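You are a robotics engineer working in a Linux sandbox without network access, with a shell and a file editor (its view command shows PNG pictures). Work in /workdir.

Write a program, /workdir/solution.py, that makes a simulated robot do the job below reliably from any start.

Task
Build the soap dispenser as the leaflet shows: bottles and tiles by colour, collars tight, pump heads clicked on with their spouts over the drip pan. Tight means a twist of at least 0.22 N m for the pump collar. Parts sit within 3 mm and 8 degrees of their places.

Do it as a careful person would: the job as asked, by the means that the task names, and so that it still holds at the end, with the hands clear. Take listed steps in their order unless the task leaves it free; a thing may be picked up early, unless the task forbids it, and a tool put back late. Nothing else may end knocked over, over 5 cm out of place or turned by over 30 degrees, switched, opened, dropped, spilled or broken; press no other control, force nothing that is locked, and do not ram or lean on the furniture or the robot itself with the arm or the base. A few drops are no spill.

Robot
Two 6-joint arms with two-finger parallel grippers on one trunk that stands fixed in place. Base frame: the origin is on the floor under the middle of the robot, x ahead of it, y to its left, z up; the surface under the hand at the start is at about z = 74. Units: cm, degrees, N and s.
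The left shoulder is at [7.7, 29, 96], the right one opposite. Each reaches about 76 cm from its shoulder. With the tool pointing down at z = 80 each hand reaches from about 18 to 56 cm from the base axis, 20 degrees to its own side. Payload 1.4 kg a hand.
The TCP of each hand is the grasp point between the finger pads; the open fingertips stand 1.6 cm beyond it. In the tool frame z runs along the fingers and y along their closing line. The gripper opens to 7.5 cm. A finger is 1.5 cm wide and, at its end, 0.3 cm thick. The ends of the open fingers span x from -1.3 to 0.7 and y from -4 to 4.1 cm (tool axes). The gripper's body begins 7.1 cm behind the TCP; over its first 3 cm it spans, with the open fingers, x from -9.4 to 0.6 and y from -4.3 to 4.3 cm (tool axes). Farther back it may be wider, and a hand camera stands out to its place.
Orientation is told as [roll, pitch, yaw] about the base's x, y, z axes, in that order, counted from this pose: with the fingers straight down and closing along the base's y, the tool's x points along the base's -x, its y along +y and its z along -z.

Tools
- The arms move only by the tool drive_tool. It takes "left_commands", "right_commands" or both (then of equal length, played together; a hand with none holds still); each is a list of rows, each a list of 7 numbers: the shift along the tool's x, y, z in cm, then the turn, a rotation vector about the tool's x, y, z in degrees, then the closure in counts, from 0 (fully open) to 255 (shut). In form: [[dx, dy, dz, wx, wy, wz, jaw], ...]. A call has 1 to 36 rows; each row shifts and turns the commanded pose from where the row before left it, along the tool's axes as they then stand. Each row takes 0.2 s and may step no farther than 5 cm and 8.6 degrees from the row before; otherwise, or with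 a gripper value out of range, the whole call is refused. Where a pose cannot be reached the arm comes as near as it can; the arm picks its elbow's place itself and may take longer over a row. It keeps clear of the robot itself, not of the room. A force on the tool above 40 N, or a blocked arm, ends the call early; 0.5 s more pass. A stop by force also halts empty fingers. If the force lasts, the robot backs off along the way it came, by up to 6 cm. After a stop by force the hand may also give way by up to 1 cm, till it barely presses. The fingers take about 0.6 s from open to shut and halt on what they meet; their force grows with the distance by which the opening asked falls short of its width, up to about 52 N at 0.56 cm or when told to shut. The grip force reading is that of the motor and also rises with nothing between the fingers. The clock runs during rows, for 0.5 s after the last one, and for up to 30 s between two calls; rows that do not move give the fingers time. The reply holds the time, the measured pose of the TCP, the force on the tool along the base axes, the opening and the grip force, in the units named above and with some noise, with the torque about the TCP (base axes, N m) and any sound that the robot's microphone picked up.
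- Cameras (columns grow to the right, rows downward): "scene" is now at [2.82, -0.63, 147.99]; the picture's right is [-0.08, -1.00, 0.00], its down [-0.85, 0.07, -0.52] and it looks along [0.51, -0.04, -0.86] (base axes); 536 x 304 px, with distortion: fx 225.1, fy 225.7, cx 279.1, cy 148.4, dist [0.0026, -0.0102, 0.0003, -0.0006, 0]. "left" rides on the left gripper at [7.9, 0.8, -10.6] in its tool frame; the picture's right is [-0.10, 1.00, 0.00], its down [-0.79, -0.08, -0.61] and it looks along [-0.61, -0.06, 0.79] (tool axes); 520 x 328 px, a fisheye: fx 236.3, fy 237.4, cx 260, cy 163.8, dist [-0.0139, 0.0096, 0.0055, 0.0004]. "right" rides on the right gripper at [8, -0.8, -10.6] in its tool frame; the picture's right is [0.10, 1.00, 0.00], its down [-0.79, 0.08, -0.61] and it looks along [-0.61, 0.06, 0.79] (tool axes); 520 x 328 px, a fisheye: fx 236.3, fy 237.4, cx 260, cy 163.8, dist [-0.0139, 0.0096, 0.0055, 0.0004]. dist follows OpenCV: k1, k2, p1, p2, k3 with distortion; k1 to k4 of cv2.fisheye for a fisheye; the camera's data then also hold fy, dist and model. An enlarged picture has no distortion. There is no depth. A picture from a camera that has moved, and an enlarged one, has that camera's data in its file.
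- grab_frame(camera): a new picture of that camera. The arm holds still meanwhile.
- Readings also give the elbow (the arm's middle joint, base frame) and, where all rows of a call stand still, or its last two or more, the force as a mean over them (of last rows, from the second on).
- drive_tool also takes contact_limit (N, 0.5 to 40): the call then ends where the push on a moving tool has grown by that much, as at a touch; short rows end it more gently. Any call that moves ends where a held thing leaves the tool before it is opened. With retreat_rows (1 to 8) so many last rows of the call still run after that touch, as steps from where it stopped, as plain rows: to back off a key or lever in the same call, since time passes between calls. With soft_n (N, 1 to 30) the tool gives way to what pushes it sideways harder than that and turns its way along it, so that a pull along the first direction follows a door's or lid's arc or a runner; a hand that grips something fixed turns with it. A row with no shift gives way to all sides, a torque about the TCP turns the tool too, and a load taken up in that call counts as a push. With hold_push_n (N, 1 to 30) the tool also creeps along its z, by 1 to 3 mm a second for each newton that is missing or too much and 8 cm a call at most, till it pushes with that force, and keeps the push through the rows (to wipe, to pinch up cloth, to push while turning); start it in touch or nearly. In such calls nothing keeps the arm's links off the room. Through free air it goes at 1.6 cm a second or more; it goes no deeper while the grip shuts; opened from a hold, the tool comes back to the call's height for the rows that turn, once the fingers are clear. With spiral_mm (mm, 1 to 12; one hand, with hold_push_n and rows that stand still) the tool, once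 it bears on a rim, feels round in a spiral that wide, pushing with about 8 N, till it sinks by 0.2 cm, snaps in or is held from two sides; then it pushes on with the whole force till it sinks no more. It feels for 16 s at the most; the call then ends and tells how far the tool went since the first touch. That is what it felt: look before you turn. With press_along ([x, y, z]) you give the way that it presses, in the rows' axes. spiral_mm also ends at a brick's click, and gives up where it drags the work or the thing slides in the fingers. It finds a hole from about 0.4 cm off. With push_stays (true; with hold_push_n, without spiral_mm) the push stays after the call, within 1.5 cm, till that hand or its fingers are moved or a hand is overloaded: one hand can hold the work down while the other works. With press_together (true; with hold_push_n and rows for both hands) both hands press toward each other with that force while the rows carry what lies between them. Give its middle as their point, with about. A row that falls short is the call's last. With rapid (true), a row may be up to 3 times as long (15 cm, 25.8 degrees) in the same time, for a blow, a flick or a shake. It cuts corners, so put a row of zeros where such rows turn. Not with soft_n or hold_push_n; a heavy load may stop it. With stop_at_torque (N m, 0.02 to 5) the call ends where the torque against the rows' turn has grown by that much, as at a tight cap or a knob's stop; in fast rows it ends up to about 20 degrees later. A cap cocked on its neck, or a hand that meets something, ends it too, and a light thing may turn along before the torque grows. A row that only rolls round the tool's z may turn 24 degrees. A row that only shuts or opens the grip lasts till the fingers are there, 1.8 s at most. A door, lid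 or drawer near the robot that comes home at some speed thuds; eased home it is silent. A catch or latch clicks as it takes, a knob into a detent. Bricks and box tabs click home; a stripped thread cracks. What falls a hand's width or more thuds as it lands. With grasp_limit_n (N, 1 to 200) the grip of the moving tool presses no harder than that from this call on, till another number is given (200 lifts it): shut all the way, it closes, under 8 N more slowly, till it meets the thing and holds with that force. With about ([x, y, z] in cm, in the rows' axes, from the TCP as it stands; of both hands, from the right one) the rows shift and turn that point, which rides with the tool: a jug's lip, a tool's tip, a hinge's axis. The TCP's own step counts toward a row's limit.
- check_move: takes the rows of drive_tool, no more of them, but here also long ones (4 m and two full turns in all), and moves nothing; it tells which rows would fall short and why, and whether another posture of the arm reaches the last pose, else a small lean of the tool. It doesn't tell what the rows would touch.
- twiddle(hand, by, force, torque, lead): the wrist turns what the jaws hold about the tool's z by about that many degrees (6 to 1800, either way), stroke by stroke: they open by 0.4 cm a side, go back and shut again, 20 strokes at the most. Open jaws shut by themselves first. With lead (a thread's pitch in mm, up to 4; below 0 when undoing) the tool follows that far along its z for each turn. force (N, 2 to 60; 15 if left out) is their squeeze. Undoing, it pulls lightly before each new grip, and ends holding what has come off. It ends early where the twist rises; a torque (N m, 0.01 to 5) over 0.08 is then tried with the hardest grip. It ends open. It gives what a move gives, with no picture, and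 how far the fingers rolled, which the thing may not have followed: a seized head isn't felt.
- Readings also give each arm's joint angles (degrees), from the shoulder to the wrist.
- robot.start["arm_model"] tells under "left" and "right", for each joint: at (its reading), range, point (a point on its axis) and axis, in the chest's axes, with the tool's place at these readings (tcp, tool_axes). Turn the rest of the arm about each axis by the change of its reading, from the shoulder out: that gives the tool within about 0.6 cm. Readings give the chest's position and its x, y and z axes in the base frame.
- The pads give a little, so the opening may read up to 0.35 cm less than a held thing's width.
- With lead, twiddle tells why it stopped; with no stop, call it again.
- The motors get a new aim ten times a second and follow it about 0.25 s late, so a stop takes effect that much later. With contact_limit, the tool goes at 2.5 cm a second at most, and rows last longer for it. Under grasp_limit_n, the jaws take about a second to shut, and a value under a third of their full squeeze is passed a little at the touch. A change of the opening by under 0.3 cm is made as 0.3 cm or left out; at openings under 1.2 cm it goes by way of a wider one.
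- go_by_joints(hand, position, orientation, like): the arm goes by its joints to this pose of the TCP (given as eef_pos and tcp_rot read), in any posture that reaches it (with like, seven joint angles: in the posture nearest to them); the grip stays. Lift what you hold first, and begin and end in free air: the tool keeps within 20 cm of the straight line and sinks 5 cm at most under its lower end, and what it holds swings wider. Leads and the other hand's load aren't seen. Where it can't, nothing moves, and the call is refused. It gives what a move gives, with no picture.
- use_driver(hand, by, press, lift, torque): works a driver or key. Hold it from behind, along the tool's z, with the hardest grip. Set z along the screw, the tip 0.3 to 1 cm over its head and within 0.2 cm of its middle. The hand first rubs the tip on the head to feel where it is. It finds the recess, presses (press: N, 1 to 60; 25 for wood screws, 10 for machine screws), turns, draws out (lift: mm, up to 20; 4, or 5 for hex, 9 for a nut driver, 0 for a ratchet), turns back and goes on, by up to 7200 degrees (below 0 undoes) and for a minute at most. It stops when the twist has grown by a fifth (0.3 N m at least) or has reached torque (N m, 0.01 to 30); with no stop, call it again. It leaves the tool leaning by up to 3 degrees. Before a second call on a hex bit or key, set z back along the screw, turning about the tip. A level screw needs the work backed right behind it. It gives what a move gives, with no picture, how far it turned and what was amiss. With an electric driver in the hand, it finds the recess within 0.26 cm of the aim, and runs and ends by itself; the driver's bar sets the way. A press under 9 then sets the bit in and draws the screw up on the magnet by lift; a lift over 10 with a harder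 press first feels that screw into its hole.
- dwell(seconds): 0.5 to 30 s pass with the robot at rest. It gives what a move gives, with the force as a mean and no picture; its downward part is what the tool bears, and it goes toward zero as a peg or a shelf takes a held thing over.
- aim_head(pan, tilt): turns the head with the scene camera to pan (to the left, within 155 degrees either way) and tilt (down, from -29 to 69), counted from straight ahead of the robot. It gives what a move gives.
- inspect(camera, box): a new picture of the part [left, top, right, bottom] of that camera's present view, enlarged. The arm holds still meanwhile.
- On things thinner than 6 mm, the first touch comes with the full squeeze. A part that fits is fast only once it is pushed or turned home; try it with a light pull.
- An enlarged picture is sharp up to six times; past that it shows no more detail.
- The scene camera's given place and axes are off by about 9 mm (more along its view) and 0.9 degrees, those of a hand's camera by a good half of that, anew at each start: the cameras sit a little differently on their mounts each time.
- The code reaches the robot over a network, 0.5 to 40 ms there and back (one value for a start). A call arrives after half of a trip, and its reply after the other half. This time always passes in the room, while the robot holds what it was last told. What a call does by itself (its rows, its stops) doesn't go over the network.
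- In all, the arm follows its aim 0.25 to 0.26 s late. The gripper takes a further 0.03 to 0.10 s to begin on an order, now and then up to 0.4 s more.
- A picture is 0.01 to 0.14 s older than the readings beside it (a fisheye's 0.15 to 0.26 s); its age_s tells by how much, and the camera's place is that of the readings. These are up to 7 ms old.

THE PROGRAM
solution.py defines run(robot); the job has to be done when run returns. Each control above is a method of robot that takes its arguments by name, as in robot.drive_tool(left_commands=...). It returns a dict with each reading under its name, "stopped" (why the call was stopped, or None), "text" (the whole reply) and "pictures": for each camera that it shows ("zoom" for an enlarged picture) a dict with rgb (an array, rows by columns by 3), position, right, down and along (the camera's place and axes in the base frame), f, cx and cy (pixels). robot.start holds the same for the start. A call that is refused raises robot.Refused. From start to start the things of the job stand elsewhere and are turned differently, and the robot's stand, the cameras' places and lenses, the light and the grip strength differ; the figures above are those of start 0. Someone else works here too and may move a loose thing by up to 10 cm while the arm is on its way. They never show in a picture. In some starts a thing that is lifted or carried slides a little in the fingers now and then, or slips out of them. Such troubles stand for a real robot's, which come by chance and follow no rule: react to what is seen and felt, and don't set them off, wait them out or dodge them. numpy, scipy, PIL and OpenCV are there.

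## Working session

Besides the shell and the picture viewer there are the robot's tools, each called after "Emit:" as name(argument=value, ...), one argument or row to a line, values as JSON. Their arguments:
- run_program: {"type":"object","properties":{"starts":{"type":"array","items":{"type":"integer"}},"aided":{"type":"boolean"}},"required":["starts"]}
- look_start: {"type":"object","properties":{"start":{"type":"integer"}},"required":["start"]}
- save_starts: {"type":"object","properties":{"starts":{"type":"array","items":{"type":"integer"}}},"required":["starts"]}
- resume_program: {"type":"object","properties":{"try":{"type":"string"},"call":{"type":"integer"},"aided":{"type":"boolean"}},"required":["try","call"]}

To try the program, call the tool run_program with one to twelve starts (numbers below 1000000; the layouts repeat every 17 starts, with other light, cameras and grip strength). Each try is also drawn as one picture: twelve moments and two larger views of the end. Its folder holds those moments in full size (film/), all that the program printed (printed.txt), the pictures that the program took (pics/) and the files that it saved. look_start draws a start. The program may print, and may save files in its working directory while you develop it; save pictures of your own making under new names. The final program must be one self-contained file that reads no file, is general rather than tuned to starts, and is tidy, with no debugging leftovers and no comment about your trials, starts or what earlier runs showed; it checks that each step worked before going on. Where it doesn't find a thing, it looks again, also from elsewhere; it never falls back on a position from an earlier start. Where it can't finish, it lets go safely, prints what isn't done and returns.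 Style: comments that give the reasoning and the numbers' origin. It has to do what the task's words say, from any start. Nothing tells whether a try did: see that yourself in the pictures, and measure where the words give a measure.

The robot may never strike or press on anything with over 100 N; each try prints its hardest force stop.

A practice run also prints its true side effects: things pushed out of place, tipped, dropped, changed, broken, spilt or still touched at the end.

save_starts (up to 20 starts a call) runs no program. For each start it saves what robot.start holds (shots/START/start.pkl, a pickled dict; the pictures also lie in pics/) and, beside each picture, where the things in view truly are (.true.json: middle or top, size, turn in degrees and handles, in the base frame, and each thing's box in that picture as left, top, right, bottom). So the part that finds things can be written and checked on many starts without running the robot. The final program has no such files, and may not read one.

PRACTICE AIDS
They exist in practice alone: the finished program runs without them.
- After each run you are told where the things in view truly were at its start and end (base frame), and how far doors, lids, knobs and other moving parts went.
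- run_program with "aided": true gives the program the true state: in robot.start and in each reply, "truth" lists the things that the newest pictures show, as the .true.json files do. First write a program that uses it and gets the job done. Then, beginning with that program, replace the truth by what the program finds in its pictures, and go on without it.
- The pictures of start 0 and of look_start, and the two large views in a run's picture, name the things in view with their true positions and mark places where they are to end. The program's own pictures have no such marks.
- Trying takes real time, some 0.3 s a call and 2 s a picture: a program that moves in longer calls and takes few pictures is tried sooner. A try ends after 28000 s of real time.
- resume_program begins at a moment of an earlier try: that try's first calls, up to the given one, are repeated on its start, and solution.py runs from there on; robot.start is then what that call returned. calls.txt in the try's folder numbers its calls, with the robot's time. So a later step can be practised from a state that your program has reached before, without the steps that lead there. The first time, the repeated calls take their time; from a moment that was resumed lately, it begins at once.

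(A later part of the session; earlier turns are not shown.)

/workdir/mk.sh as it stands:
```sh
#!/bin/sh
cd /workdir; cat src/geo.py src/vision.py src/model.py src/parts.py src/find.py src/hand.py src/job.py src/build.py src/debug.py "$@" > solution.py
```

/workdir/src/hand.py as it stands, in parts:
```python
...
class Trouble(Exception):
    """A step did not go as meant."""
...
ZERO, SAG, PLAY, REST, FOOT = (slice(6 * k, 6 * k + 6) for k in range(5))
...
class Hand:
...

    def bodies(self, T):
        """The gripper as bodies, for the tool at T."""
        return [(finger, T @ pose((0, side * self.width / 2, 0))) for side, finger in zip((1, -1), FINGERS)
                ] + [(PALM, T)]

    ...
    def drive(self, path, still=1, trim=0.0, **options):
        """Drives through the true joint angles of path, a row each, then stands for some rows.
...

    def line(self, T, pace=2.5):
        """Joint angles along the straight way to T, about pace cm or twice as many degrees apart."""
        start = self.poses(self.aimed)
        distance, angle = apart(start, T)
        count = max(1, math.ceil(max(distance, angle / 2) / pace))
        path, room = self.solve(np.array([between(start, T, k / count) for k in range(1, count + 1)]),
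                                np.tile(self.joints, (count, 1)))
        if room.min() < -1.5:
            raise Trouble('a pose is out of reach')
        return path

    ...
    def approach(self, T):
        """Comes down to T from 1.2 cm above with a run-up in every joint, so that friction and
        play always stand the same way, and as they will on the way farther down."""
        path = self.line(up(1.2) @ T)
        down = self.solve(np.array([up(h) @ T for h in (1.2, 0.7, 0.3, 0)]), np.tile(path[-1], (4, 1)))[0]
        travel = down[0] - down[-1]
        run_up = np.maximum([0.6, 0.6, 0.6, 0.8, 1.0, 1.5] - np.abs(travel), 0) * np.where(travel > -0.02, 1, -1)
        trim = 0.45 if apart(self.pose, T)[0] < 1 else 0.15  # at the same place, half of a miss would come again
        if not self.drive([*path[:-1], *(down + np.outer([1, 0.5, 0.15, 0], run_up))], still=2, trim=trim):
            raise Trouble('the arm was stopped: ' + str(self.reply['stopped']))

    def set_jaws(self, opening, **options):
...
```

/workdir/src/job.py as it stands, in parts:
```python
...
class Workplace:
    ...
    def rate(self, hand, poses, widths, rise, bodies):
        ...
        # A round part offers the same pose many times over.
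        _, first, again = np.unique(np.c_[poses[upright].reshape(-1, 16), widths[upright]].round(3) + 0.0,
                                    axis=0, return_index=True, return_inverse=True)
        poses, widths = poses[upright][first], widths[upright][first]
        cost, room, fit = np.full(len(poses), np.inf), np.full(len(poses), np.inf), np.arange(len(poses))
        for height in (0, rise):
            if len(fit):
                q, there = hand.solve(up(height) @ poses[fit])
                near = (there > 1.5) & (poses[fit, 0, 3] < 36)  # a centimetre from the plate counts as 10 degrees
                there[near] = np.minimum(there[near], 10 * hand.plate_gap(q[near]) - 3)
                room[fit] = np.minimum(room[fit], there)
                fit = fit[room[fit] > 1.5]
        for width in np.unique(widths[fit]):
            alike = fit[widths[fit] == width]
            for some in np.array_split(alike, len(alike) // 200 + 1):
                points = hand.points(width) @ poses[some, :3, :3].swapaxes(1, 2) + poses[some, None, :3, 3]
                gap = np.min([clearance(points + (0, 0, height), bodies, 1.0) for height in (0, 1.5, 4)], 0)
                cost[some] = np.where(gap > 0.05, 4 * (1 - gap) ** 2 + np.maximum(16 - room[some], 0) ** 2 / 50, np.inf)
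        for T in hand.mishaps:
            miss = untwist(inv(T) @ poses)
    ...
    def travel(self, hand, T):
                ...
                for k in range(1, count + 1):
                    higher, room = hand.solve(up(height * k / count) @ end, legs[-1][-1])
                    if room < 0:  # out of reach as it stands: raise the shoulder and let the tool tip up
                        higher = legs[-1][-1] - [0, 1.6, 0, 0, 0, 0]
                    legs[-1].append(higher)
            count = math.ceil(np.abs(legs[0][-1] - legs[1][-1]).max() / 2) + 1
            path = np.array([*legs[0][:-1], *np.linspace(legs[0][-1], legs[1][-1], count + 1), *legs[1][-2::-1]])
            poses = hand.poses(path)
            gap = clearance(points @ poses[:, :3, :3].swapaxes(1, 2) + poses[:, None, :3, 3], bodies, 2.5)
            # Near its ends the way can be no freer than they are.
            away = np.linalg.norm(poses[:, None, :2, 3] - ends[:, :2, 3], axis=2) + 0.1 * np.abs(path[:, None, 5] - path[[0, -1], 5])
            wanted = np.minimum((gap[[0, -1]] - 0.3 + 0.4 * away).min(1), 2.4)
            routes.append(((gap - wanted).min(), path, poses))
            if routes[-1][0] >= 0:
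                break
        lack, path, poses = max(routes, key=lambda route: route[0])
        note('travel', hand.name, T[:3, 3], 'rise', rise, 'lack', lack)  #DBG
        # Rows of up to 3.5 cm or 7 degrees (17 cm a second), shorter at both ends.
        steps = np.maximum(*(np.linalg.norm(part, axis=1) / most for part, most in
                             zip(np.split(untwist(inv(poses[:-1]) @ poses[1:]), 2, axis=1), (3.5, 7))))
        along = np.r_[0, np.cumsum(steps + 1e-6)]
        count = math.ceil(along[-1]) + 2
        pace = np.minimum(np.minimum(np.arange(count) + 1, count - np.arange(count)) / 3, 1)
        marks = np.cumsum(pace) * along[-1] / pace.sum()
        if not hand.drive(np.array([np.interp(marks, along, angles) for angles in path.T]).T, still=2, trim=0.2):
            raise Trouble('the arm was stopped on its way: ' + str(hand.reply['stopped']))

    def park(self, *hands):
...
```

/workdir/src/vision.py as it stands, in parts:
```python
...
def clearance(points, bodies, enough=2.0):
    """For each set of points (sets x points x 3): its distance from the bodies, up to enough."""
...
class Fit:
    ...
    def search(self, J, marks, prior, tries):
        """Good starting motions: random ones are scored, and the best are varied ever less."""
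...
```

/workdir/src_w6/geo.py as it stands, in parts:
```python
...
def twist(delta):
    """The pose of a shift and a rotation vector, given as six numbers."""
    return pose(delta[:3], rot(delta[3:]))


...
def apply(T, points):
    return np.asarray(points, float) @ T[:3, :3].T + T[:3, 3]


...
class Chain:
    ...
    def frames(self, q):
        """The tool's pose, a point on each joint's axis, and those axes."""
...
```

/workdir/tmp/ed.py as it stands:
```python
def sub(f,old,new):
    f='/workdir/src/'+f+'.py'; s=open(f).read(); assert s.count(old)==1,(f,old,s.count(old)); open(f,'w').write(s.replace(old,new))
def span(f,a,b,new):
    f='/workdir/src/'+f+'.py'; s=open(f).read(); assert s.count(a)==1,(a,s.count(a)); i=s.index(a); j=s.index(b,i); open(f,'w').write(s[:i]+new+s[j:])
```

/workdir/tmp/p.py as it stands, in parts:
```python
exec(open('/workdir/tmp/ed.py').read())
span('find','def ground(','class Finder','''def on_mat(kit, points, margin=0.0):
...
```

View /workdir/tmp/m.jpg

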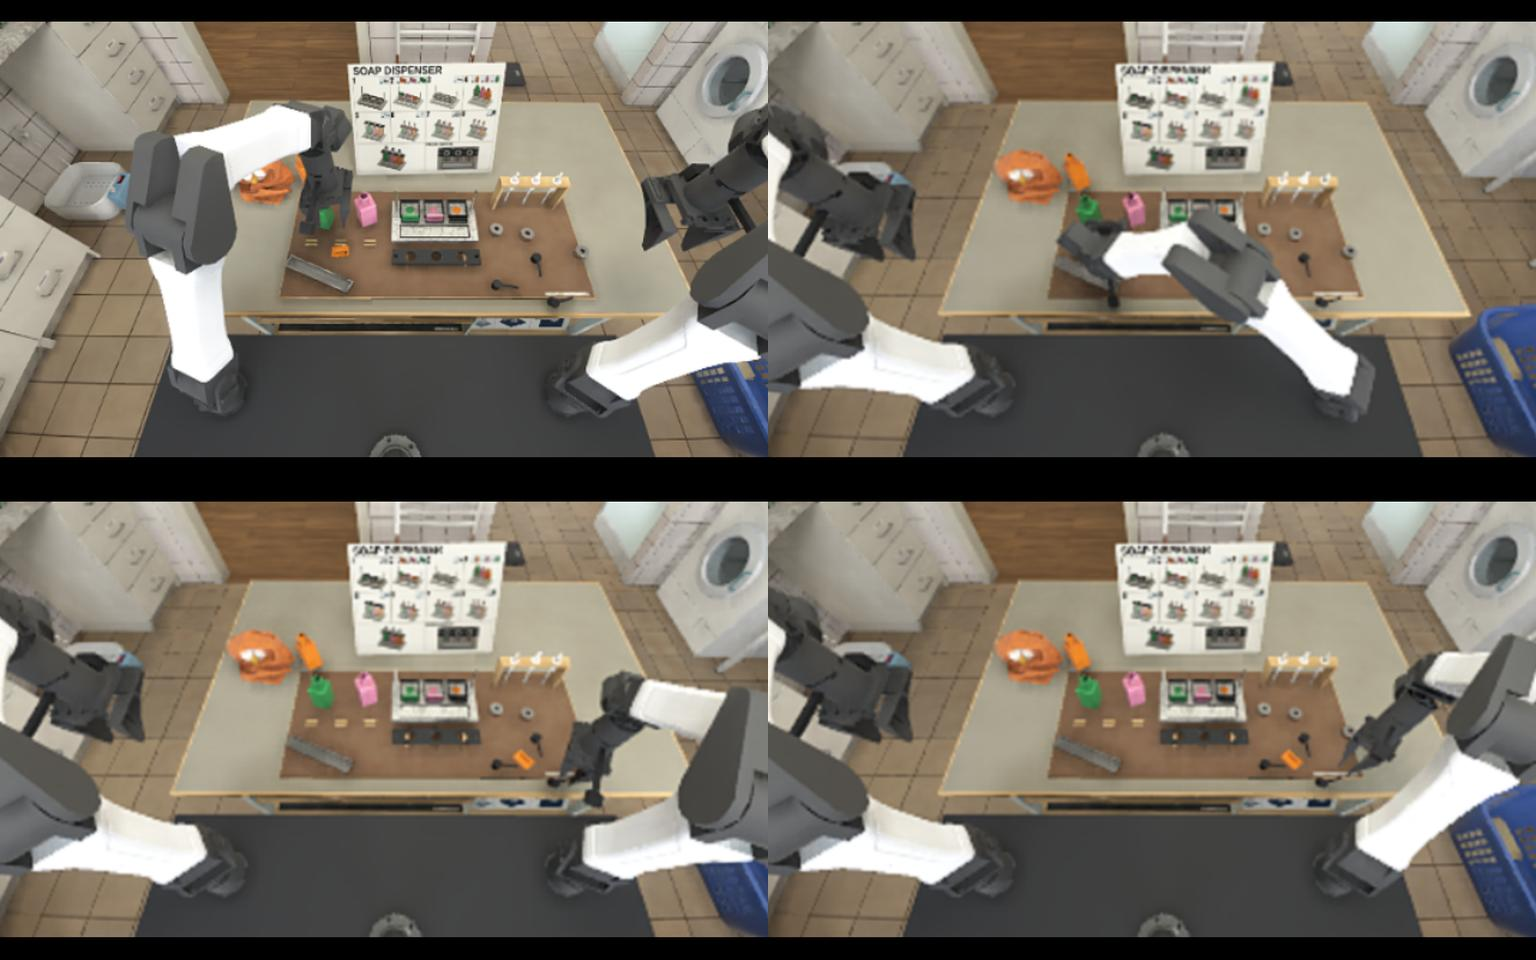

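```bash
cd /workdir && python3 - <<'E'
exec(open('/workdir/tmp/ed.py').read())
sub('hand','''    def bodies(self, T):
        """The gripper as bodies''','''    def wrist_gap(self, q, bodies):
        """How far the wrist's two motors and the forearm's end keep from the bodies. They fit into balls of 4 cm radius."""
        _, points, axes = self.chain.frames(q)
        elbow, inner, outer = points[:, 2], points[:, 3], points[:, 4] - 2.5 * axes[:, 4]
        middles = np.stack([0.8 * inner + 0.2 * elbow, inner, (inner + outer) / 2, outer], 1)
        return clearance(apply(twist(self.errors[FOOT]), middles), bodies, 6.5) - 4

    def bodies(self, T):
        """The gripper as bodies''')
sub('job','''                room[fit] = np.minimum(room[fit], there)
''','''                room[fit] = np.min([room[fit], there, 10 * hand.wrist_gap(q, bodies)], 0)
''')
sub('job','''# a centimetre from the plate counts as 10 degrees''','''# a gap of a centimetre counts as 10 degrees''')
sub('job','''bodies, 2.5)
            # Near its ends''','''bodies, 2.5)
            gap = np.minimum(gap, hand.wrist_gap(path, bodies))
            # Near its ends''')
sub('job','''        if not hand.drive(np.array([np.interp(marks, along, angles) for angles in path.T]).T, still=2, trim=0.2):
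            raise Trouble('the arm was stopped on its way: ' + str(hand.reply['stopped']))
''','''        hand.glide(np.array([np.interp(marks, along, angles) for angles in path.T]).T, 0.2)
''')
sub('hand','''        if not self.drive([*path[:-1], *(down + np.outer([1, 0.5, 0.15, 0], run_up))], still=2, trim=trim):
            raise Trouble('the arm was stopped: ' + str(self.reply['stopped']))
''','''        self.glide([*path[:-1], *(down + np.outer([1, 0.5, 0.15, 0], run_up))], trim)
''')
sub('hand','''    def line(self, T, pace=2.5):''','''    def glide(self, path, trim):
        """Drives along a path that should be free. Friction alone leaves the tool less than a centimetre too high."""
        if not self.drive(path, still=2, trim=trim) or self.lag > 1.2:
            raise Trouble('something holds the arm up')

    def line(self, T, pace=2.5):''')
E
cat tmp/t23.py; cat tmp/reg2.txt; grep -h SLID runs/02[1-4]*/say.txt | head -30; grep -n "def apply" -A3 src/geo.py
python3 - <<'E'
import re,glob,numpy as np
L=[]
for f in glob.glob('/workdir/runs/024*/say.txt'):
    prev=''
    for l in open(f):
        m=re.search(r'> (\w) (\d+) \[(.*?)\] lag \[(.*?)\]',l)
        if m and int(m[2])>=6: L.append(np.array(m[4].split(),float))
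L=np.array(L); print(len(L),np.sort(L[:,2])[-12:])
E
```

```text
# planner offline on the truth of a start
exec(open('tmp/load.py').read())
import time
def setup(s):
    rb=FakeRobot(s); job=Job(rb); tr=rb.truth
    fs=glob.glob(f'runs/01[56]_start{s}/data.pkl')
    if fs:
        d=pickle.load(open(fs[0],'rb')); tt={}
        for r in d['head']+[d['whole']]+[h[3] for h in d['hand']]:
            for t in r['truth']+tr: tt[(t['name'],round(t['centre'][0]),round(t['centre'][1]))]=t
        tr=list(tt.values())
    Y=[t for t in tr if 'yoke' in t['name']][0]['centre']
    K=job.kit=pose((Y[0]+14.5,Y[1],74.9)); job.order=COLOURS; job.scenery=kit_bodies(K,COLOURS)+[(RACK,K@pose((3,-26,0)))]
    job.clutter+=[(TILE_STAND,K@pose((-10,y,0))) for y in (17.4,25.2,33)]+[(LEAFLET,K@pose((14,0,-0.9)))]
    def put(kind,c,T):
        for p in job.parts:
            if p.kind is kind and p.colour==c and p.T is None: p.T=T; return
    for t in tr:
        n=t['name']; c=n.split()[0]; x,y,z=t['centre']; R=rot([0,0,t['yaw']+90]); T=pose((x,y,t['foot_top_z'][0]),R)
        if 'bottle' in n:
            if t['tilt']>45: T=pose((x,y,z))@spin(t['yaw']+LY)@pose(R=rot([0,90,0]))@pose((0,0,-5.3))
            put(BOTTLES,c,T)
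        elif 'tile' in n: put(TILES,c,T)
        elif 'yoke' in n: put(YOKES,None,pose((x,y,75.8),R))
        elif 'pan' in n: put(PANS,None,T)
        elif 'insert' in n: put(INSERTS,None,pose((x,y,74.9+RACK_TOP)))
        elif 'collar' in n: put(COLLARS,None,T)
        elif 'head' in n: put(HEADS,None,T@pose((2.1,0,0)))
    job.find_kit=lambda:None; job.take_bearings=lambda h:None; job.search_by_hand=lambda d:None
    def nosearch(d): pass
    job.search=nosearch
    job.prepare(); return job
LY=float(os.environ.get('LY',0))
if __name__=='__main__':
  for s in map(int,sys.argv[1:]):
    job=setup(s); out=[]; t0=time.time()
    def pick(part,plan): out.append(f'ROOM {part.name} {part.T[:3,3]} {plan.cost:.0f} tilt {tilt_of(part.T@plan.grasp):.0f}'); part.T=plan.goal
    job.pick=pick; job.put=lambda plan:None; job.make_room(); out.append(f'{time.time()-t0:.0f}s')
    for seat in sorted(job.seats,key=lambda s:(['tile','drip pan','bottle','yoke','pump insert','collar','pump head'].index(s.kind.name),any(s.suits(p) and p.colour and p.T is not None and lean_of(p.T)>8 for p in job.parts))):
        if os.environ.get('ONLY') and os.environ['ONLY'] not in seat.name: continue
        txt=seat.kind.name.split()[-1][:3]
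        try:
            for k in range(4):
                t=time.time(); part,plan=job.choose(seat)
                txt+=f' {plan.hand.name[0]}{tilt_of(part.T@plan.grasp):.0f}/{tilt_of(plan.goal@plan.grasp):.0f}:{plan.cost:.0f}'+(f'({time.time()-t:.0f}s)' if time.time()-t>3 else '')
                part.T=plan.goal
                if plan.final: part.built=True; seat.part=part; break
            if seat.kind is COLLARS:
                h,T,a,b=job.strokes(seat); txt+=f' [{h.name[0]}{tilt_of(T):.0f} {b-a}]'; part.T=up(-0.7)@part.T
        except Trouble as e: txt+=' !!'+str(e)[:8]
        out.append(txt)
    print(s,flush=True,end=' '); print(round(time.time()-t0),' | '.join(out))
head MISSING [([0.0, -0.0], 0)] 8.1 0.89/0.79/0.53 0.84/0.79/0.53 0.59/0.50/0.45 0.57/0.62/0.51 0.56/0.64/0.32
===== 11 88
head MISSING [([0.0, -0.0], 0), ([0.0, -0.1], 0)] 6.0 0.90/0.90/0.87 0.88/0.84/0.65 0.69/0.87/0.72 0.65/0.90/0.87 0.62/0.40/0.36
===== 12 78
===== 13 82
===== 14 100
332 SLID [ 0.4  -0.02  0.21 -0.2   1.86 -0.45] 
893 SLID [ 0.05 -0.01 -0.08  0.05 -1.03 -0.55] 
915 SLID [ 0.12 -0.    0.09 -0.07 -1.28 -0.37] 
983 SLID [-0.07 -0.01  0.37 -0.12  0.17  0.87] 
1070 SLID [-0.09  0.    0.11  0.3   1.18  0.21] 
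1082 SLID [-0.04 -0.01  0.   -0.2   5.27 -1.32] 
1258 SLID [ 0.09  0.02 -0.21 -0.12 -0.02 -0.29] 
1386 SLID [ 0.25 -0.03 -0.29  0.28 -0.76 -0.46] 
109 SLID [ 0.13 -0.   -0.11  0.03 -7.69 -0.16] 
118 SLID [0.01 0.   0.07 0.03 3.29 0.05] 
474 SLID [0.   0.   0.22 0.34 1.35 0.6 ] 
542 SLID [ 0.15  0.    0.23  0.32  0.3  -0.06] 
97 SLID [  0.09  -0.    -0.35   0.17 -10.87   0.12] 
151 SLID [ 0.11  0.02  0.42  0.12 -2.54  0.36] 
201 SLID [-0.13  0.01  0.01  0.51  7.99  1.05] 
205 SLID [-0.13 -0.01  0.15 -0.34  2.65 -0.22] 
207 SLID [-0.02  0.   -0.02 -0.46  2.98 -0.28] 
211 SLID [-0.08 -0.01  0.14 -0.19  3.33 -0.11] 
272 SLID [-0.13 -0.03 -0.19  0.25 -9.28  0.32] 
320 SLID [-0.2   0.01 -0.14 -0.13  7.25  0.  ] 
152 SLID [-0.27  0.   -0.11  0.02  0.82  0.06] 
183 SLID [-0.02  0.01 -0.38 -0.04 -1.1   0.09] 
82 SLID [  0.15   0.    -0.34   0.06 -10.79   0.01] 
284 SLID [-0.15 -0.   -0.11 -0.1   0.3   0.08] 
369 SLID [-0.17 -0.   -0.03 -0.12  0.51  0.31] 
448 SLID [-0.06  0.    0.06 -1.07  2.72 -1.96] 
466 SLID [-0.    0.01 -0.07  0.73  3.84  1.06] 
813 SLID [-0.03  0.01  0.03  0.68  5.26 -0.37] 
998 SLID [-0.07 -0.01  0.05 -0.07  2.54 -0.61] 
218 SLID [-0.1   0.   -0.06 -0.5   0.44  0.34] 
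67:def apply(T, points):
68-    return np.asarray(points, float) @ T[:3, :3].T + T[:3, 3]
69-
70-
1541 [0.43 0.44 0.45 0.45 0.47 0.47 0.48 0.49 0.52 0.52 0.59 0.76]
```

```bash
cd /workdir && ./mk.sh && (timeout 550 python3 -u tmp/t23.py 0 11 1 12 > tmp/p1.txt 2>&1 & timeout 550 python3 -u tmp/t23.py 16 8 13 14 > tmp/p2.txt 2>&1; wait); cat tmp/p1.txt tmp/p2.txt
```

```text
0 110 ROOM collar [ 52.1 -19.9  74.9] 11 tilt 54 | 90s | til l28/28:5 | til l28/28:5 | til l35/35:7 | pan l10/10:6 | bot l35/35:6 | bot l35/35:6 | bot l42/42:7 | yok r28/28:4 | ins r42/42:8 | ins r35/35:7 | ins r28/28:6 | col r35/35:6(4s) [l42 120] | col r28/28:6 [r35 120] | col r20/20:5 [r28 120] | hea l28/28:7 | hea r28/28:7 | hea !!it is no
11 73 3s | til r28/28:7 | til l20/20:10 | til r28/28:7 | pan r10/10:11 | bot l20/20:4 | bot r20/20:4 | bot l35/35:6 | yok r10/10:3 | ins r20/20:6 | ins r20/20:6 | ins r20/20:6 | col r10/10:4(7s) [r10 120] | col r0/0:4 [r10 120] | col r0/0:4 [r0 120] | hea r15/15:11(28s) r10/10:5 | hea r15/15:14(12s) r10/10:5 | hea !!it is no
1 41 5s | til l28/28:5 | til l28/28:5 | til l35/35:7 | pan l10/10:6 | bot l28/28:5 | bot l35/35:6 | bot l48/50:22(12s) r35/35:6 | yok r28/28:4 | ins r42/42:8 | ins r35/35:7 | ins r28/28:6 | col r35/35:6(4s) [l42 120] | col r42/42:7(3s) [r35 120] | col r48/48:9 [r28 120] | hea l35/35:7 | hea r28/28:7 | hea !!it is no
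12 26 2s | til r28/28:7 | til l10/10:6 | til r28/28:7 | pan r10/10:6 | bot l20/20:4 | bot r20/20:4 | bot l33/60:14 | yok r10/10:3 | ins r20/20:6 | ins r20/20:6 | ins r20/20:6 | col r10/10:4(5s) [r10 120] | col r0/0:4 [r10 120] | col r0/0:4 [r0 120] | hea r10/10:9 | hea r0/0:7 | hea !!it is no
16 46 6s | til l28/28:6 | til l20/20:5 | til l28/28:5 | pan l0/0:5 | bot l42/42:6 | bot l28/28:5 | bot l35/35:6 | yok l54/54:8 | ins r60/60:10 | ins r54/54:9 | ins r42/42:8 | col l28/28:6(5s) [l42 110] | col r42/42:7 [l42 100] | col r35/35:6 [r48 100] | hea l42/42:8 | hea l0/0:12(19s) l35/35:7 | hea !!it is no
8 28 4s | til l28/28:5 | til l35/35:7 | til r35/35:6 | pan l20/20:6 | bot l28/28:5 | bot r35/35:6 | bot l48/48:8 | yok r15/15:4 | ins r35/35:7 | ins r28/28:6 | ins r28/28:6 | col r28/28:6(4s) [r28 100] | col r20/20:5 [r28 120] | col r20/20:5 [r20 120] | hea r28/28:7 | hea r20/20:8 | hea !!it is no
13 42 4s | til l28/28:5 | til l28/28:5 | til l35/35:6 | pan l20/20:6 | bot l42/42:6 | bot l35/35:6 | bot l42/42:7 | yok l54/54:10 | ins r54/54:9 | ins r48/48:9 | ins r42/42:8 | col l42/42:7(4s) [l42 110] | col r42/42:7 [l42 80] | col r35/35:6 [r42 110] | hea l35/35:7 | hea r0/0:13(17s) r42/42:8 | hea !!it is no
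14 44 3s | til l28/28:5 | til l20/20:5 | til l28/28:5 | pan l0/0:5 | bot l28/28:5 | bot l35/35:6 | bot l40/50:11 | yok l35/35:5 | ins r48/48:9 | ins r35/35:7 | ins r28/28:7 | col l28/28:6(4s) [l35 120] | col r28/28:6(3s) [l35 100] | col r35/35:6 [r35 120] | hea l42/42:12 | hea r0/0:12(18s) r28/28:6 | hea !!it is no
```

Emit:
run_program(
  starts=[42,45,19,20,21,26,30,31],
  aided=true,
)

```text
start 42: the program ran to its end; ended at 1352 s after 827 calls; force stops 0; side effects: none; picture: runs/029_start42/film.png
truly, at the start (base frame, cm): green refill bottle middle [49.4, 20.4, 80.2], turned -103.0 degrees; green name tile middle [42.5, 7.4, 76.4], turned -90.0 degrees; pump insert middle [55.5, -30.5, 82.1], turned -90.0 degrees; pink refill bottle middle [50.5, 8.5, 80.2], turned 116.0 degrees; pink name tile middle [42.5, 23.0, 76.4], turned -90.0 degrees; pump insert middle [55.5, -36.0, 82.1], turned -90.0 degrees; orange refill bottle middle [64.0, 26.3, 79.7], turned 129.0 degrees; orange name tile middle [42.5, 15.2, 76.4], turned -90.0 degrees; pump insert middle [55.5, -41.5, 82.1], turned -90.0 degrees; black yoke middle [38.0, -10.0, 76.2], turned -90.0 degrees; steel drip pan middle [33.3, 19.7, 75.6], turned 66.0 degrees; pump collar middle [46.3, -26.8, 75.9], turned 125.0 degrees; pump head middle [30.3, -26.7, 75.8], turned -9.0 degrees; pump collar middle [44.9, -34.9, 75.9], turned 77.0 degrees; pump head middle [35.9, -36.0, 75.8], turned -90.0 degrees; pump collar middle [39.6, -48.1, 75.9], turned -98.0 degrees
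truly, at the end (base frame, cm): green refill bottle middle [52.5, -3.4, 81.8], turned -90.0 degrees; green name tile middle [48.8, -3.4, 78.0], turned -90.0 degrees; pump insert middle [52.5, -3.4, 83.7], turned -29.0 degrees; pink refill bottle middle [52.6, -10.0, 81.8], turned 89.0 degrees; pink name tile middle [48.8, -10.0, 78.0], turned -90.0 degrees; pump insert middle [52.6, -10.0, 83.7], turned -50.0 degrees; orange refill bottle middle [52.6, -16.6, 81.8], turned 89.0 degrees; orange name tile middle [48.8, -16.6, 78.0], turned -90.0 degrees; pump insert middle [52.6, -16.6, 83.7], turned -71.0 degrees; black yoke middle [52.5, -10.1, 84.9], turned -90.0 degrees; steel drip pan middle [45.5, -10.0, 77.2], turned 90.0 degrees; pump collar middle [52.6, -16.6, 86.6], turned -174.0 degrees; pump head middle [50.5, -10.0, 90.1], turned -90.0 degrees; pump collar middle [52.6, -10.0, 86.6], turned 66.0 degrees; pump head middle [50.4, -3.4, 90.3], turned -90.0 degrees; pump collar middle [52.5, -3.4, 86.6], turned -174.0 degrees
orange tile: something holds the arm up
orange pump head: no hand can take it there
orange pump head: no hand can take it there
orange pump head: no hand can take it there
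orange pump head: no hand can take it there
The dispenser is built.

start 45: the program ran to its end; ended at 1264 s after 868 calls; force stops 0; side effects: none; picture: runs/029_start45/film.png
truly, at the start (base frame, cm): green refill bottle middle [43.3, 18.1, 80.2], turned 11.0 degrees; green name tile middle [32.5, 7.4, 76.4], turned -90.0 degrees; pump insert middle [45.5, -30.5, 82.1], turned -90.0 degrees; pink refill bottle middle [44.0, 7.4, 80.2], turned -90.0 degrees; pink name tile middle [32.5, 23.0, 76.4], turned -90.0 degrees; pump insert middle [45.5, -36.0, 82.1], turned -90.0 degrees; orange refill bottle middle [39.4, 28.8, 80.2], turned 155.0 degrees; orange name tile middle [32.5, 15.2, 76.4], turned -90.0 degrees; pump insert middle [45.5, -41.5, 82.1], turned -90.0 degrees; black yoke middle [28.0, -10.0, 76.2], turned -90.0 degrees; steel drip pan middle [22.6, 16.5, 75.6], turned -134.0 degrees; pump collar middle [36.0, -29.0, 75.9], turned -90.0 degrees; pump head middle [23.4, -30.5, 75.8], turned 76.0 degrees; pump collar middle [37.5, -34.7, 75.9], turned -2.0 degrees; pump head middle [18.6, -40.8, 75.8], turned -92.0 degrees; pump collar middle [36.3, -47.2, 75.9], turned -27.0 degrees
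truly, at the end (base frame, cm): green refill bottle middle [42.5, -3.4, 81.8], turned 89.0 degrees; green name tile middle [38.9, -3.4, 78.0], turned -90.0 degrees; pump insert middle [42.5, -10.0, 83.7], turned -42.0 degrees; pink refill bottle middle [42.5, -10.0, 81.8], turned -91.0 degrees; pink name tile middle [38.7, -10.0, 78.0], turned -90.0 degrees; pump insert middle [42.5, -16.6, 83.7], turned -61.0 degrees; orange refill bottle middle [42.5, -16.6, 81.8], turned -1.0 degrees; orange name tile middle [38.6, -16.6, 78.0], turned -90.0 degrees; pump insert middle [42.5, -3.4, 83.7], turned -5.0 degrees; black yoke middle [42.4, -9.9, 84.9], turned -90.0 degrees; steel drip pan middle [35.3, -9.9, 77.2], turned -90.0 degrees; pump collar middle [42.5, -10.0, 86.6], turned -87.0 degrees; pump head middle [40.4, -3.4, 90.1], turned -90.0 degrees; pump collar middle [42.5, -16.6, 86.6], turned -173.0 degrees; pump head middle [40.4, -10.1, 90.1], turned -90.0 degrees; pump collar middle [42.5, -3.4, 86.6], turned -176.0 degrees
drip pan: it does not sit right
The dispenser is built.

start 19: the program ran to its end; ended at 1243 s after 818 calls; force stops 0; side effects: none; picture: runs/029_start19/film.png
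truly, at the start (base frame, cm): green refill bottle middle [52.0, 28.8, 80.2], turned -80.0 degrees; green name tile middle [37.5, 17.4, 76.4], turned -90.0 degrees; pump insert middle [50.5, -20.5, 82.1], turned -90.0 degrees; pink refill bottle middle [50.1, 16.1, 80.2], turned -141.0 degrees; pink name tile middle [37.5, 33.0, 76.4], turned -90.0 degrees; pump insert middle [50.5, -26.0, 82.1], turned -90.0 degrees; orange refill bottle middle [51.5, 36.3, 80.2], turned 43.0 degrees; orange name tile middle [37.5, 25.2, 76.4], turned -90.0 degrees; pump insert middle [50.5, -31.5, 82.1], turned -90.0 degrees; black yoke middle [33.0, 0.0, 76.2], turned -90.0 degrees; steel drip pan middle [26.6, 19.3, 75.6], turned 98.0 degrees; pump collar middle [45.3, -20.3, 75.9], turned -92.0 degrees; pump head middle [25.8, -12.3, 75.8], turned -84.0 degrees; pump collar middle [38.8, -29.0, 75.9], turned -101.0 degrees; pump head middle [31.5, -24.2, 75.8], turned -105.0 degrees; pump collar middle [37.4, -36.9, 75.9], turned 75.0 degrees
truly, at the end (base frame, cm): green refill bottle middle [47.6, 6.6, 81.8], turned -90.0 degrees; green name tile middle [43.7, 6.6, 78.0], turned -90.0 degrees; pump insert middle [47.5, 0.0, 83.7], turned -28.0 degrees; pink refill bottle middle [47.6, 0.0, 81.8], turned -91.0 degrees; pink name tile middle [43.8, 0.1, 78.0], turned -90.0 degrees; pump insert middle [47.6, -6.6, 83.7], turned -57.0 degrees; orange refill bottle middle [47.6, -6.6, 81.8], turned 90.0 degrees; orange name tile middle [43.7, -6.5, 78.0], turned -90.0 degrees; pump insert middle [47.6, 6.6, 83.7], turned -20.0 degrees; black yoke middle [47.6, 0.0, 84.9], turned -90.0 degrees; steel drip pan middle [40.4, 0.0, 77.2], turned 90.0 degrees; pump collar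 middle [47.6, -6.6, 86.6], turned -103.0 degrees; pump head middle [45.4, 0.0, 90.1], turned -89.0 degrees; pump collar middle [47.6, 6.6, 86.6], turned -148.0 degrees; pump head middle [45.5, 6.6, 90.1], turned -89.0 degrees; pump collar middle [47.6, 0.0, 86.6], turned 75.0 degrees
yoke: the yoke does not come free
yoke: the yoke slipped out of the fingers
orange pump head: the pump head is not where it was
The dispenser is built.

start 20: the program ran to its end; ended at 1307 s after 912 calls; force stops 0; side effects: none; picture: runs/029_start20/film.png
truly, at the start (base frame, cm): green refill bottle middle [59.0, 25.2, 80.2], turned -90.0 degrees; green name tile middle [47.5, 17.4, 76.4], turned -90.0 degrees; pump insert middle [60.5, -20.5, 82.1], turned -90.0 degrees; pink refill bottle middle [55.6, 18.2, 80.2], turned -16.0 degrees; pink name tile middle [47.5, 33.0, 76.4], turned -90.0 degrees; pump insert middle [60.5, -26.0, 82.1], turned -90.0 degrees; orange refill bottle middle [69.9, 30.4, 79.3], turned 47.0 degrees; orange name tile middle [47.5, 25.2, 76.4], turned -90.0 degrees; pump insert middle [60.5, -31.5, 82.1], turned -90.0 degrees; black yoke middle [43.0, 0.0, 76.2], turned -90.0 degrees; steel drip pan middle [39.0, 25.0, 75.6], turned -90.0 degrees; pump collar middle [51.0, -19.0, 75.9], turned -90.0 degrees; pump head middle [43.4, -15.5, 75.8], turned -95.0 degrees; pump collar middle [48.0, -29.0, 75.9], turned 73.0 degrees; pump head middle [35.1, -27.3, 75.8], turned 60.0 degrees; pump collar middle [52.7, -38.1, 75.9], turned 168.0 degrees
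truly, at the end (base frame, cm): green refill bottle middle [57.6, 6.6, 81.8], turned -90.0 degrees; green name tile middle [53.8, 6.6, 78.0], turned -90.0 degrees; pump insert middle [57.6, 6.6, 83.7], turned -122.0 degrees; pink refill bottle middle [57.6, 0.0, 81.8], turned 0.0 degrees; pink name tile middle [53.8, 0.1, 78.0], turned -90.0 degrees; pump insert middle [57.6, 0.0, 83.7], turned -95.0 degrees; orange refill bottle middle [57.6, -6.6, 81.8], turned -1.0 degrees; orange name tile middle [53.8, -6.6, 78.0], turned -91.0 degrees; pump insert middle [57.5, -6.5, 83.7], turned -85.0 degrees; black yoke middle [57.6, -0.1, 84.9], turned -91.0 degrees; steel drip pan middle [50.5, 0.0, 77.2], turned -90.0 degrees; pump collar middle [57.6, 6.6, 86.6], turned -145.0 degrees; pump head middle [55.5, 6.6, 90.1], turned -90.0 degrees; pump collar middle [57.6, -6.6, 86.6], turned 87.0 degrees; pump head middle [55.4, -6.5, 90.1], turned -90.0 degrees; pump collar middle [57.6, 0.0, 86.6], turned -145.0 degrees
The dispenser is built.

start 21: the program ran to its end; ended at 774 s after 403 calls; force stops 0; side effects: none; picture: runs/029_start21/film.png
truly, at the start (base frame, cm): green refill bottle middle [60.2, 23.7, 80.2], turned -121.0 degrees; green name tile middle [42.5, 12.4, 76.4], turned -90.0 degrees; pump insert middle [55.5, -25.5, 82.1], turned -90.0 degrees; pink refill bottle middle [56.1, 13.0, 80.2], turned 116.0 degrees; pink name tile middle [42.5, 28.0, 76.4], turned -90.0 degrees; pump insert middle [55.5, -31.0, 82.1], turned -90.0 degrees; orange refill bottle middle [56.7, 31.0, 80.2], turned -4.0 degrees; orange name tile middle [42.5, 20.2, 76.4], turned -90.0 degrees; pump insert middle [55.5, -36.5, 82.1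], turned -90.0 degrees; black yoke middle [38.0, -5.0, 76.2], turned -90.0 degrees; steel drip pan middle [34.0, 20.0, 75.6], turned -90.0 degrees; pump collar middle [48.6, -23.8, 75.9], turned -113.0 degrees; pump head middle [31.5, -20.0, 75.8], turned -135.0 degrees; pump collar middle [42.7, -30.0, 75.9], turned -13.0 degrees; pump head middle [32.1, -32.4, 75.8], turned -14.0 degrees; pump collar middle [42.6, -41.3, 75.9], turned 150.0 degrees
truly, at the end (base frame, cm): green refill bottle middle [60.2, 23.7, 80.2], turned -121.0 degrees; green name tile middle [48.7, 1.5, 78.0], turned -90.0 degrees; pump insert middle [55.5, -25.5, 82.1], turned -90.0 degrees; pink refill bottle middle [56.1, 13.0, 80.2], turned 116.0 degrees; pink name tile middle [48.7, -5.0, 78.0], turned -90.0 degrees; pump insert middle [55.5, -31.0, 82.1], turned -90.0 degrees; orange refill bottle middle [56.7, 31.0, 80.2], turned -4.0 degrees; orange name tile middle [48.7, -11.6, 78.0], turned -91.0 degrees; pump insert middle [55.5, -36.5, 82.1], turned -90.0 degrees; black yoke middle [38.0, -5.0, 76.2], turned -90.0 degrees; steel drip pan middle [45.3, 0.9, 77.5], turned -90.0 degrees; pump collar middle [48.6, -23.8, 75.9], turned -113.0 degrees; pump head middle [31.5, -20.0, 75.8], turned -135.0 degrees; pump collar middle [42.7, -30.0, 75.9], turned -13.0 degrees; pump head middle [32.1, -32.4, 75.8], turned -14.0 degrees; pump collar middle [42.6, -41.3, 75.9], turned 150.0 degrees
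drip pan: it is not to be seen where it was put
drip pan: it is nowhere to be seen
drip pan: it is nowhere to be seen
drip pan: it is nowhere to be seen
drip pan: it is nowhere to be seen
drip pan: it is nowhere to be seen
Not done: drip pan, green bottle, pink bottle, orange bottle, yoke, green pump insert, pink pump insert, orange pump insert, green collar, pink collar, orange collar, green pump head, pink pump head, orange pump head

start 26: the program ran to its end; ended at 1195 s after 833 calls; force stops 0; side effects: none; picture: runs/029_start26/film.png
truly, at the start (base frame, cm): green refill bottle middle [43.1, 30.7, 80.2], turned -98.0 degrees; green name tile middle [37.5, 22.4, 76.4], turned -90.0 degrees; pump insert middle [50.5, -15.5, 82.1], turned -90.0 degrees; pink refill bottle middle [44.2, 23.5, 80.2], turned 37.0 degrees; pink name tile middle [37.5, 38.0, 76.4], turned -90.0 degrees; pump insert middle [50.5, -21.0, 82.1], turned -90.0 degrees; orange refill bottle middle [52.8, 37.7, 80.2], turned -55.0 degrees; orange name tile middle [37.5, 30.2, 76.4], turned -90.0 degrees; pump insert middle [50.5, -26.5, 82.1], turned -90.0 degrees; black yoke middle [33.0, 5.0, 76.2], turned -90.0 degrees; steel drip pan middle [29.0, 30.0, 75.6], turned -90.0 degrees; pump collar middle [41.0, -14.0, 75.9], turned -90.0 degrees; pump head middle [30.0, -12.0, 75.8], turned -79.0 degrees; pump collar middle [41.0, -21.0, 75.9], turned -90.0 degrees; pump head middle [34.7, -21.6, 75.8], turned -169.0 degrees; pump collar middle [39.2, -33.0, 75.9], turned -92.0 degrees
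truly, at the end (base frame, cm): green refill bottle middle [47.6, 11.6, 81.8], turned 180.0 degrees; green name tile middle [43.7, 11.6, 78.0], turned -90.0 degrees; pump insert middle [47.5, 11.6, 83.7], turned -124.0 degrees; pink refill bottle middle [47.6, 5.0, 81.8], turned 90.0 degrees; pink name tile middle [43.7, 5.0, 78.0], turned -90.0 degrees; pump insert middle [47.5, 5.1, 83.7], turned -140.0 degrees; orange refill bottle middle [47.6, -1.6, 81.8], turned -91.0 degrees; orange name tile middle [43.8, -1.6, 78.0], turned -90.0 degrees; pump insert middle [47.6, -1.6, 83.7], turned -92.0 degrees; black yoke middle [47.6, 4.9, 84.9], turned -90.0 degrees; steel drip pan middle [40.5, 5.0, 77.2], turned -90.0 degrees; pump collar middle [47.6, 11.6, 86.6], turned -42.0 degrees; pump head middle [45.4, 11.6, 90.2], turned -90.0 degrees; pump collar middle [47.6, -1.6, 86.6], turned -43.0 degrees; pump head middle [45.4, 5.1, 90.1], turned -90.0 degrees; pump collar middle [47.6, 5.0, 86.6], turned -14.0 degrees
The dispenser is built.

start 30: the program ran to its end; ended at 1405 s after 987 calls; force stops 0; side effects: none; picture: runs/029_start30/film.png
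truly, at the start (base frame, cm): green refill bottle middle [68.9, 27.9, 79.7], turned 37.0 degrees; green name tile middle [47.5, 17.4, 76.4], turned -90.0 degrees; pump insert middle [60.5, -20.5, 82.1], turned -90.0 degrees; pink refill bottle middle [59.0, 17.4, 80.2], turned -90.0 degrees; pink name tile middle [47.5, 33.0, 76.4], turned -90.0 degrees; pump insert middle [60.5, -26.0, 82.1], turned -90.0 degrees; orange refill bottle middle [55.1, 32.4, 80.2], turned -18.0 degrees; orange name tile middle [47.5, 25.2, 76.4], turned -90.0 degrees; pump insert middle [60.5, -31.5, 82.1], turned -90.0 degrees; black yoke middle [43.0, 0.0, 76.2], turned -90.0 degrees; steel drip pan middle [39.0, 25.0, 75.6], turned -90.0 degrees; pump collar middle [48.4, -18.6, 75.9], turned 12.0 degrees; pump head middle [35.1, -13.2, 75.8], turned -77.0 degrees; pump collar middle [53.0, -24.4, 75.9], turned -124.0 degrees; pump head middle [34.2, -25.6, 75.8], turned 127.0 degrees; pump collar middle [54.3, -34.4, 75.9], turned 103.0 degrees
truly, at the end (base frame, cm): green refill bottle middle [57.6, 6.6, 81.8], turned 0.0 degrees; green name tile middle [53.8, 6.6, 78.0], turned -89.0 degrees; pump insert middle [57.6, 6.6, 83.7], turned -118.0 degrees; pink refill bottle middle [57.5, 0.0, 81.8], turned -90.0 degrees; pink name tile middle [53.8, 0.0, 78.0], turned -90.0 degrees; pump insert middle [57.5, 0.0, 83.7], turned -98.0 degrees; orange refill bottle middle [57.6, -6.6, 81.8], turned 0.0 degrees; orange name tile middle [53.8, -6.6, 78.0], turned -90.0 degrees; pump insert middle [57.5, -6.5, 83.7], turned -78.0 degrees; black yoke middle [57.6, 0.1, 84.9], turned -91.0 degrees; steel drip pan middle [50.5, 0.0, 77.2], turned -90.0 degrees; pump collar middle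 [57.6, 6.6, 86.6], turned 1.0 degrees; pump head middle [55.5, 6.7, 90.1], turned -91.0 degrees; pump collar middle [57.6, -6.6, 86.6], turned -123.0 degrees; pump head middle [55.4, -6.5, 90.1], turned -90.0 degrees; pump collar middle [57.5, 0.0, 86.6], turned 120.0 degrees
green pump head: the hand does not settle at the pump head
orange pump head: a pose is out of reach
orange pump head: a pose is out of reach
The dispenser is built.

start 31: the program ran to its end; ended at 1329 s after 861 calls; force stops 0; side effects: none; picture: runs/029_start31/film.png
truly, at the start (base frame, cm): green refill bottle middle [66.8, 32.0, 76.3], turned -152.0 degrees; green name tile middle [42.5, 17.4, 76.4], turned -90.0 degrees; pump insert middle [55.5, -20.5, 82.1], turned -90.0 degrees; pink refill bottle middle [54.0, 17.4, 80.2], turned -90.0 degrees; pink name tile middle [42.5, 33.0, 76.4], turned -90.0 degrees; pump insert middle [55.5, -26.0, 82.1], turned -90.0 degrees; orange refill bottle middle [51.4, 36.1, 80.2], turned 165.0 degrees; orange name tile middle [42.5, 25.2, 76.4], turned -90.0 degrees; pump insert middle [55.5, -31.5, 82.1], turned -90.0 degrees; black yoke middle [38.0, 0.0, 76.2], turned -90.0 degrees; steel drip pan middle [34.5, 21.8, 75.6], turned 75.0 degrees; pump collar middle [43.1, -16.6, 75.9], turned 25.0 degrees; pump head middle [34.6, -19.3, 75.8], turned 80.0 degrees; pump collar middle [44.0, -27.5, 75.9], turned -120.0 degrees; pump head middle [28.1, -27.3, 75.8], turned -86.0 degrees; pump collar middle [49.0, -33.2, 75.9], turned -168.0 degrees
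truly, at the end (base frame, cm): green refill bottle middle [52.6, 6.6, 81.8], turned -90.0 degrees; green name tile middle [48.7, 6.6, 78.0], turned -90.0 degrees; pump insert middle [52.6, 0.0, 83.7], turned -118.0 degrees; pink refill bottle middle [52.6, 0.0, 81.8], turned -90.0 degrees; pink name tile middle [48.8, 0.1, 78.0], turned -89.0 degrees; pump insert middle [52.6, 6.5, 83.7], turned -99.0 degrees; orange refill bottle middle [52.6, -6.6, 81.8], turned 89.0 degrees; orange name tile middle [48.8, -6.6, 78.0], turned -90.0 degrees; pump insert middle [52.6, -6.5, 83.7], turned -89.0 degrees; black yoke middle [52.5, 0.0, 84.9], turned -90.0 degrees; steel drip pan middle [45.5, 0.1, 77.2], turned -90.0 degrees; pump collar middle [52.6, 6.6, 86.6], turned 14.0 degrees; pump head middle [50.5, 6.6, 90.1], turned -90.0 degrees; pump collar middle [52.6, 0.0, 86.6], turned -73.0 degrees; pump head middle [50.5, 0.0, 90.2], turned -90.0 degrees; pump collar middle [52.6, -6.6, 86.6], turned 180.0 degrees
The dispenser is built.
```

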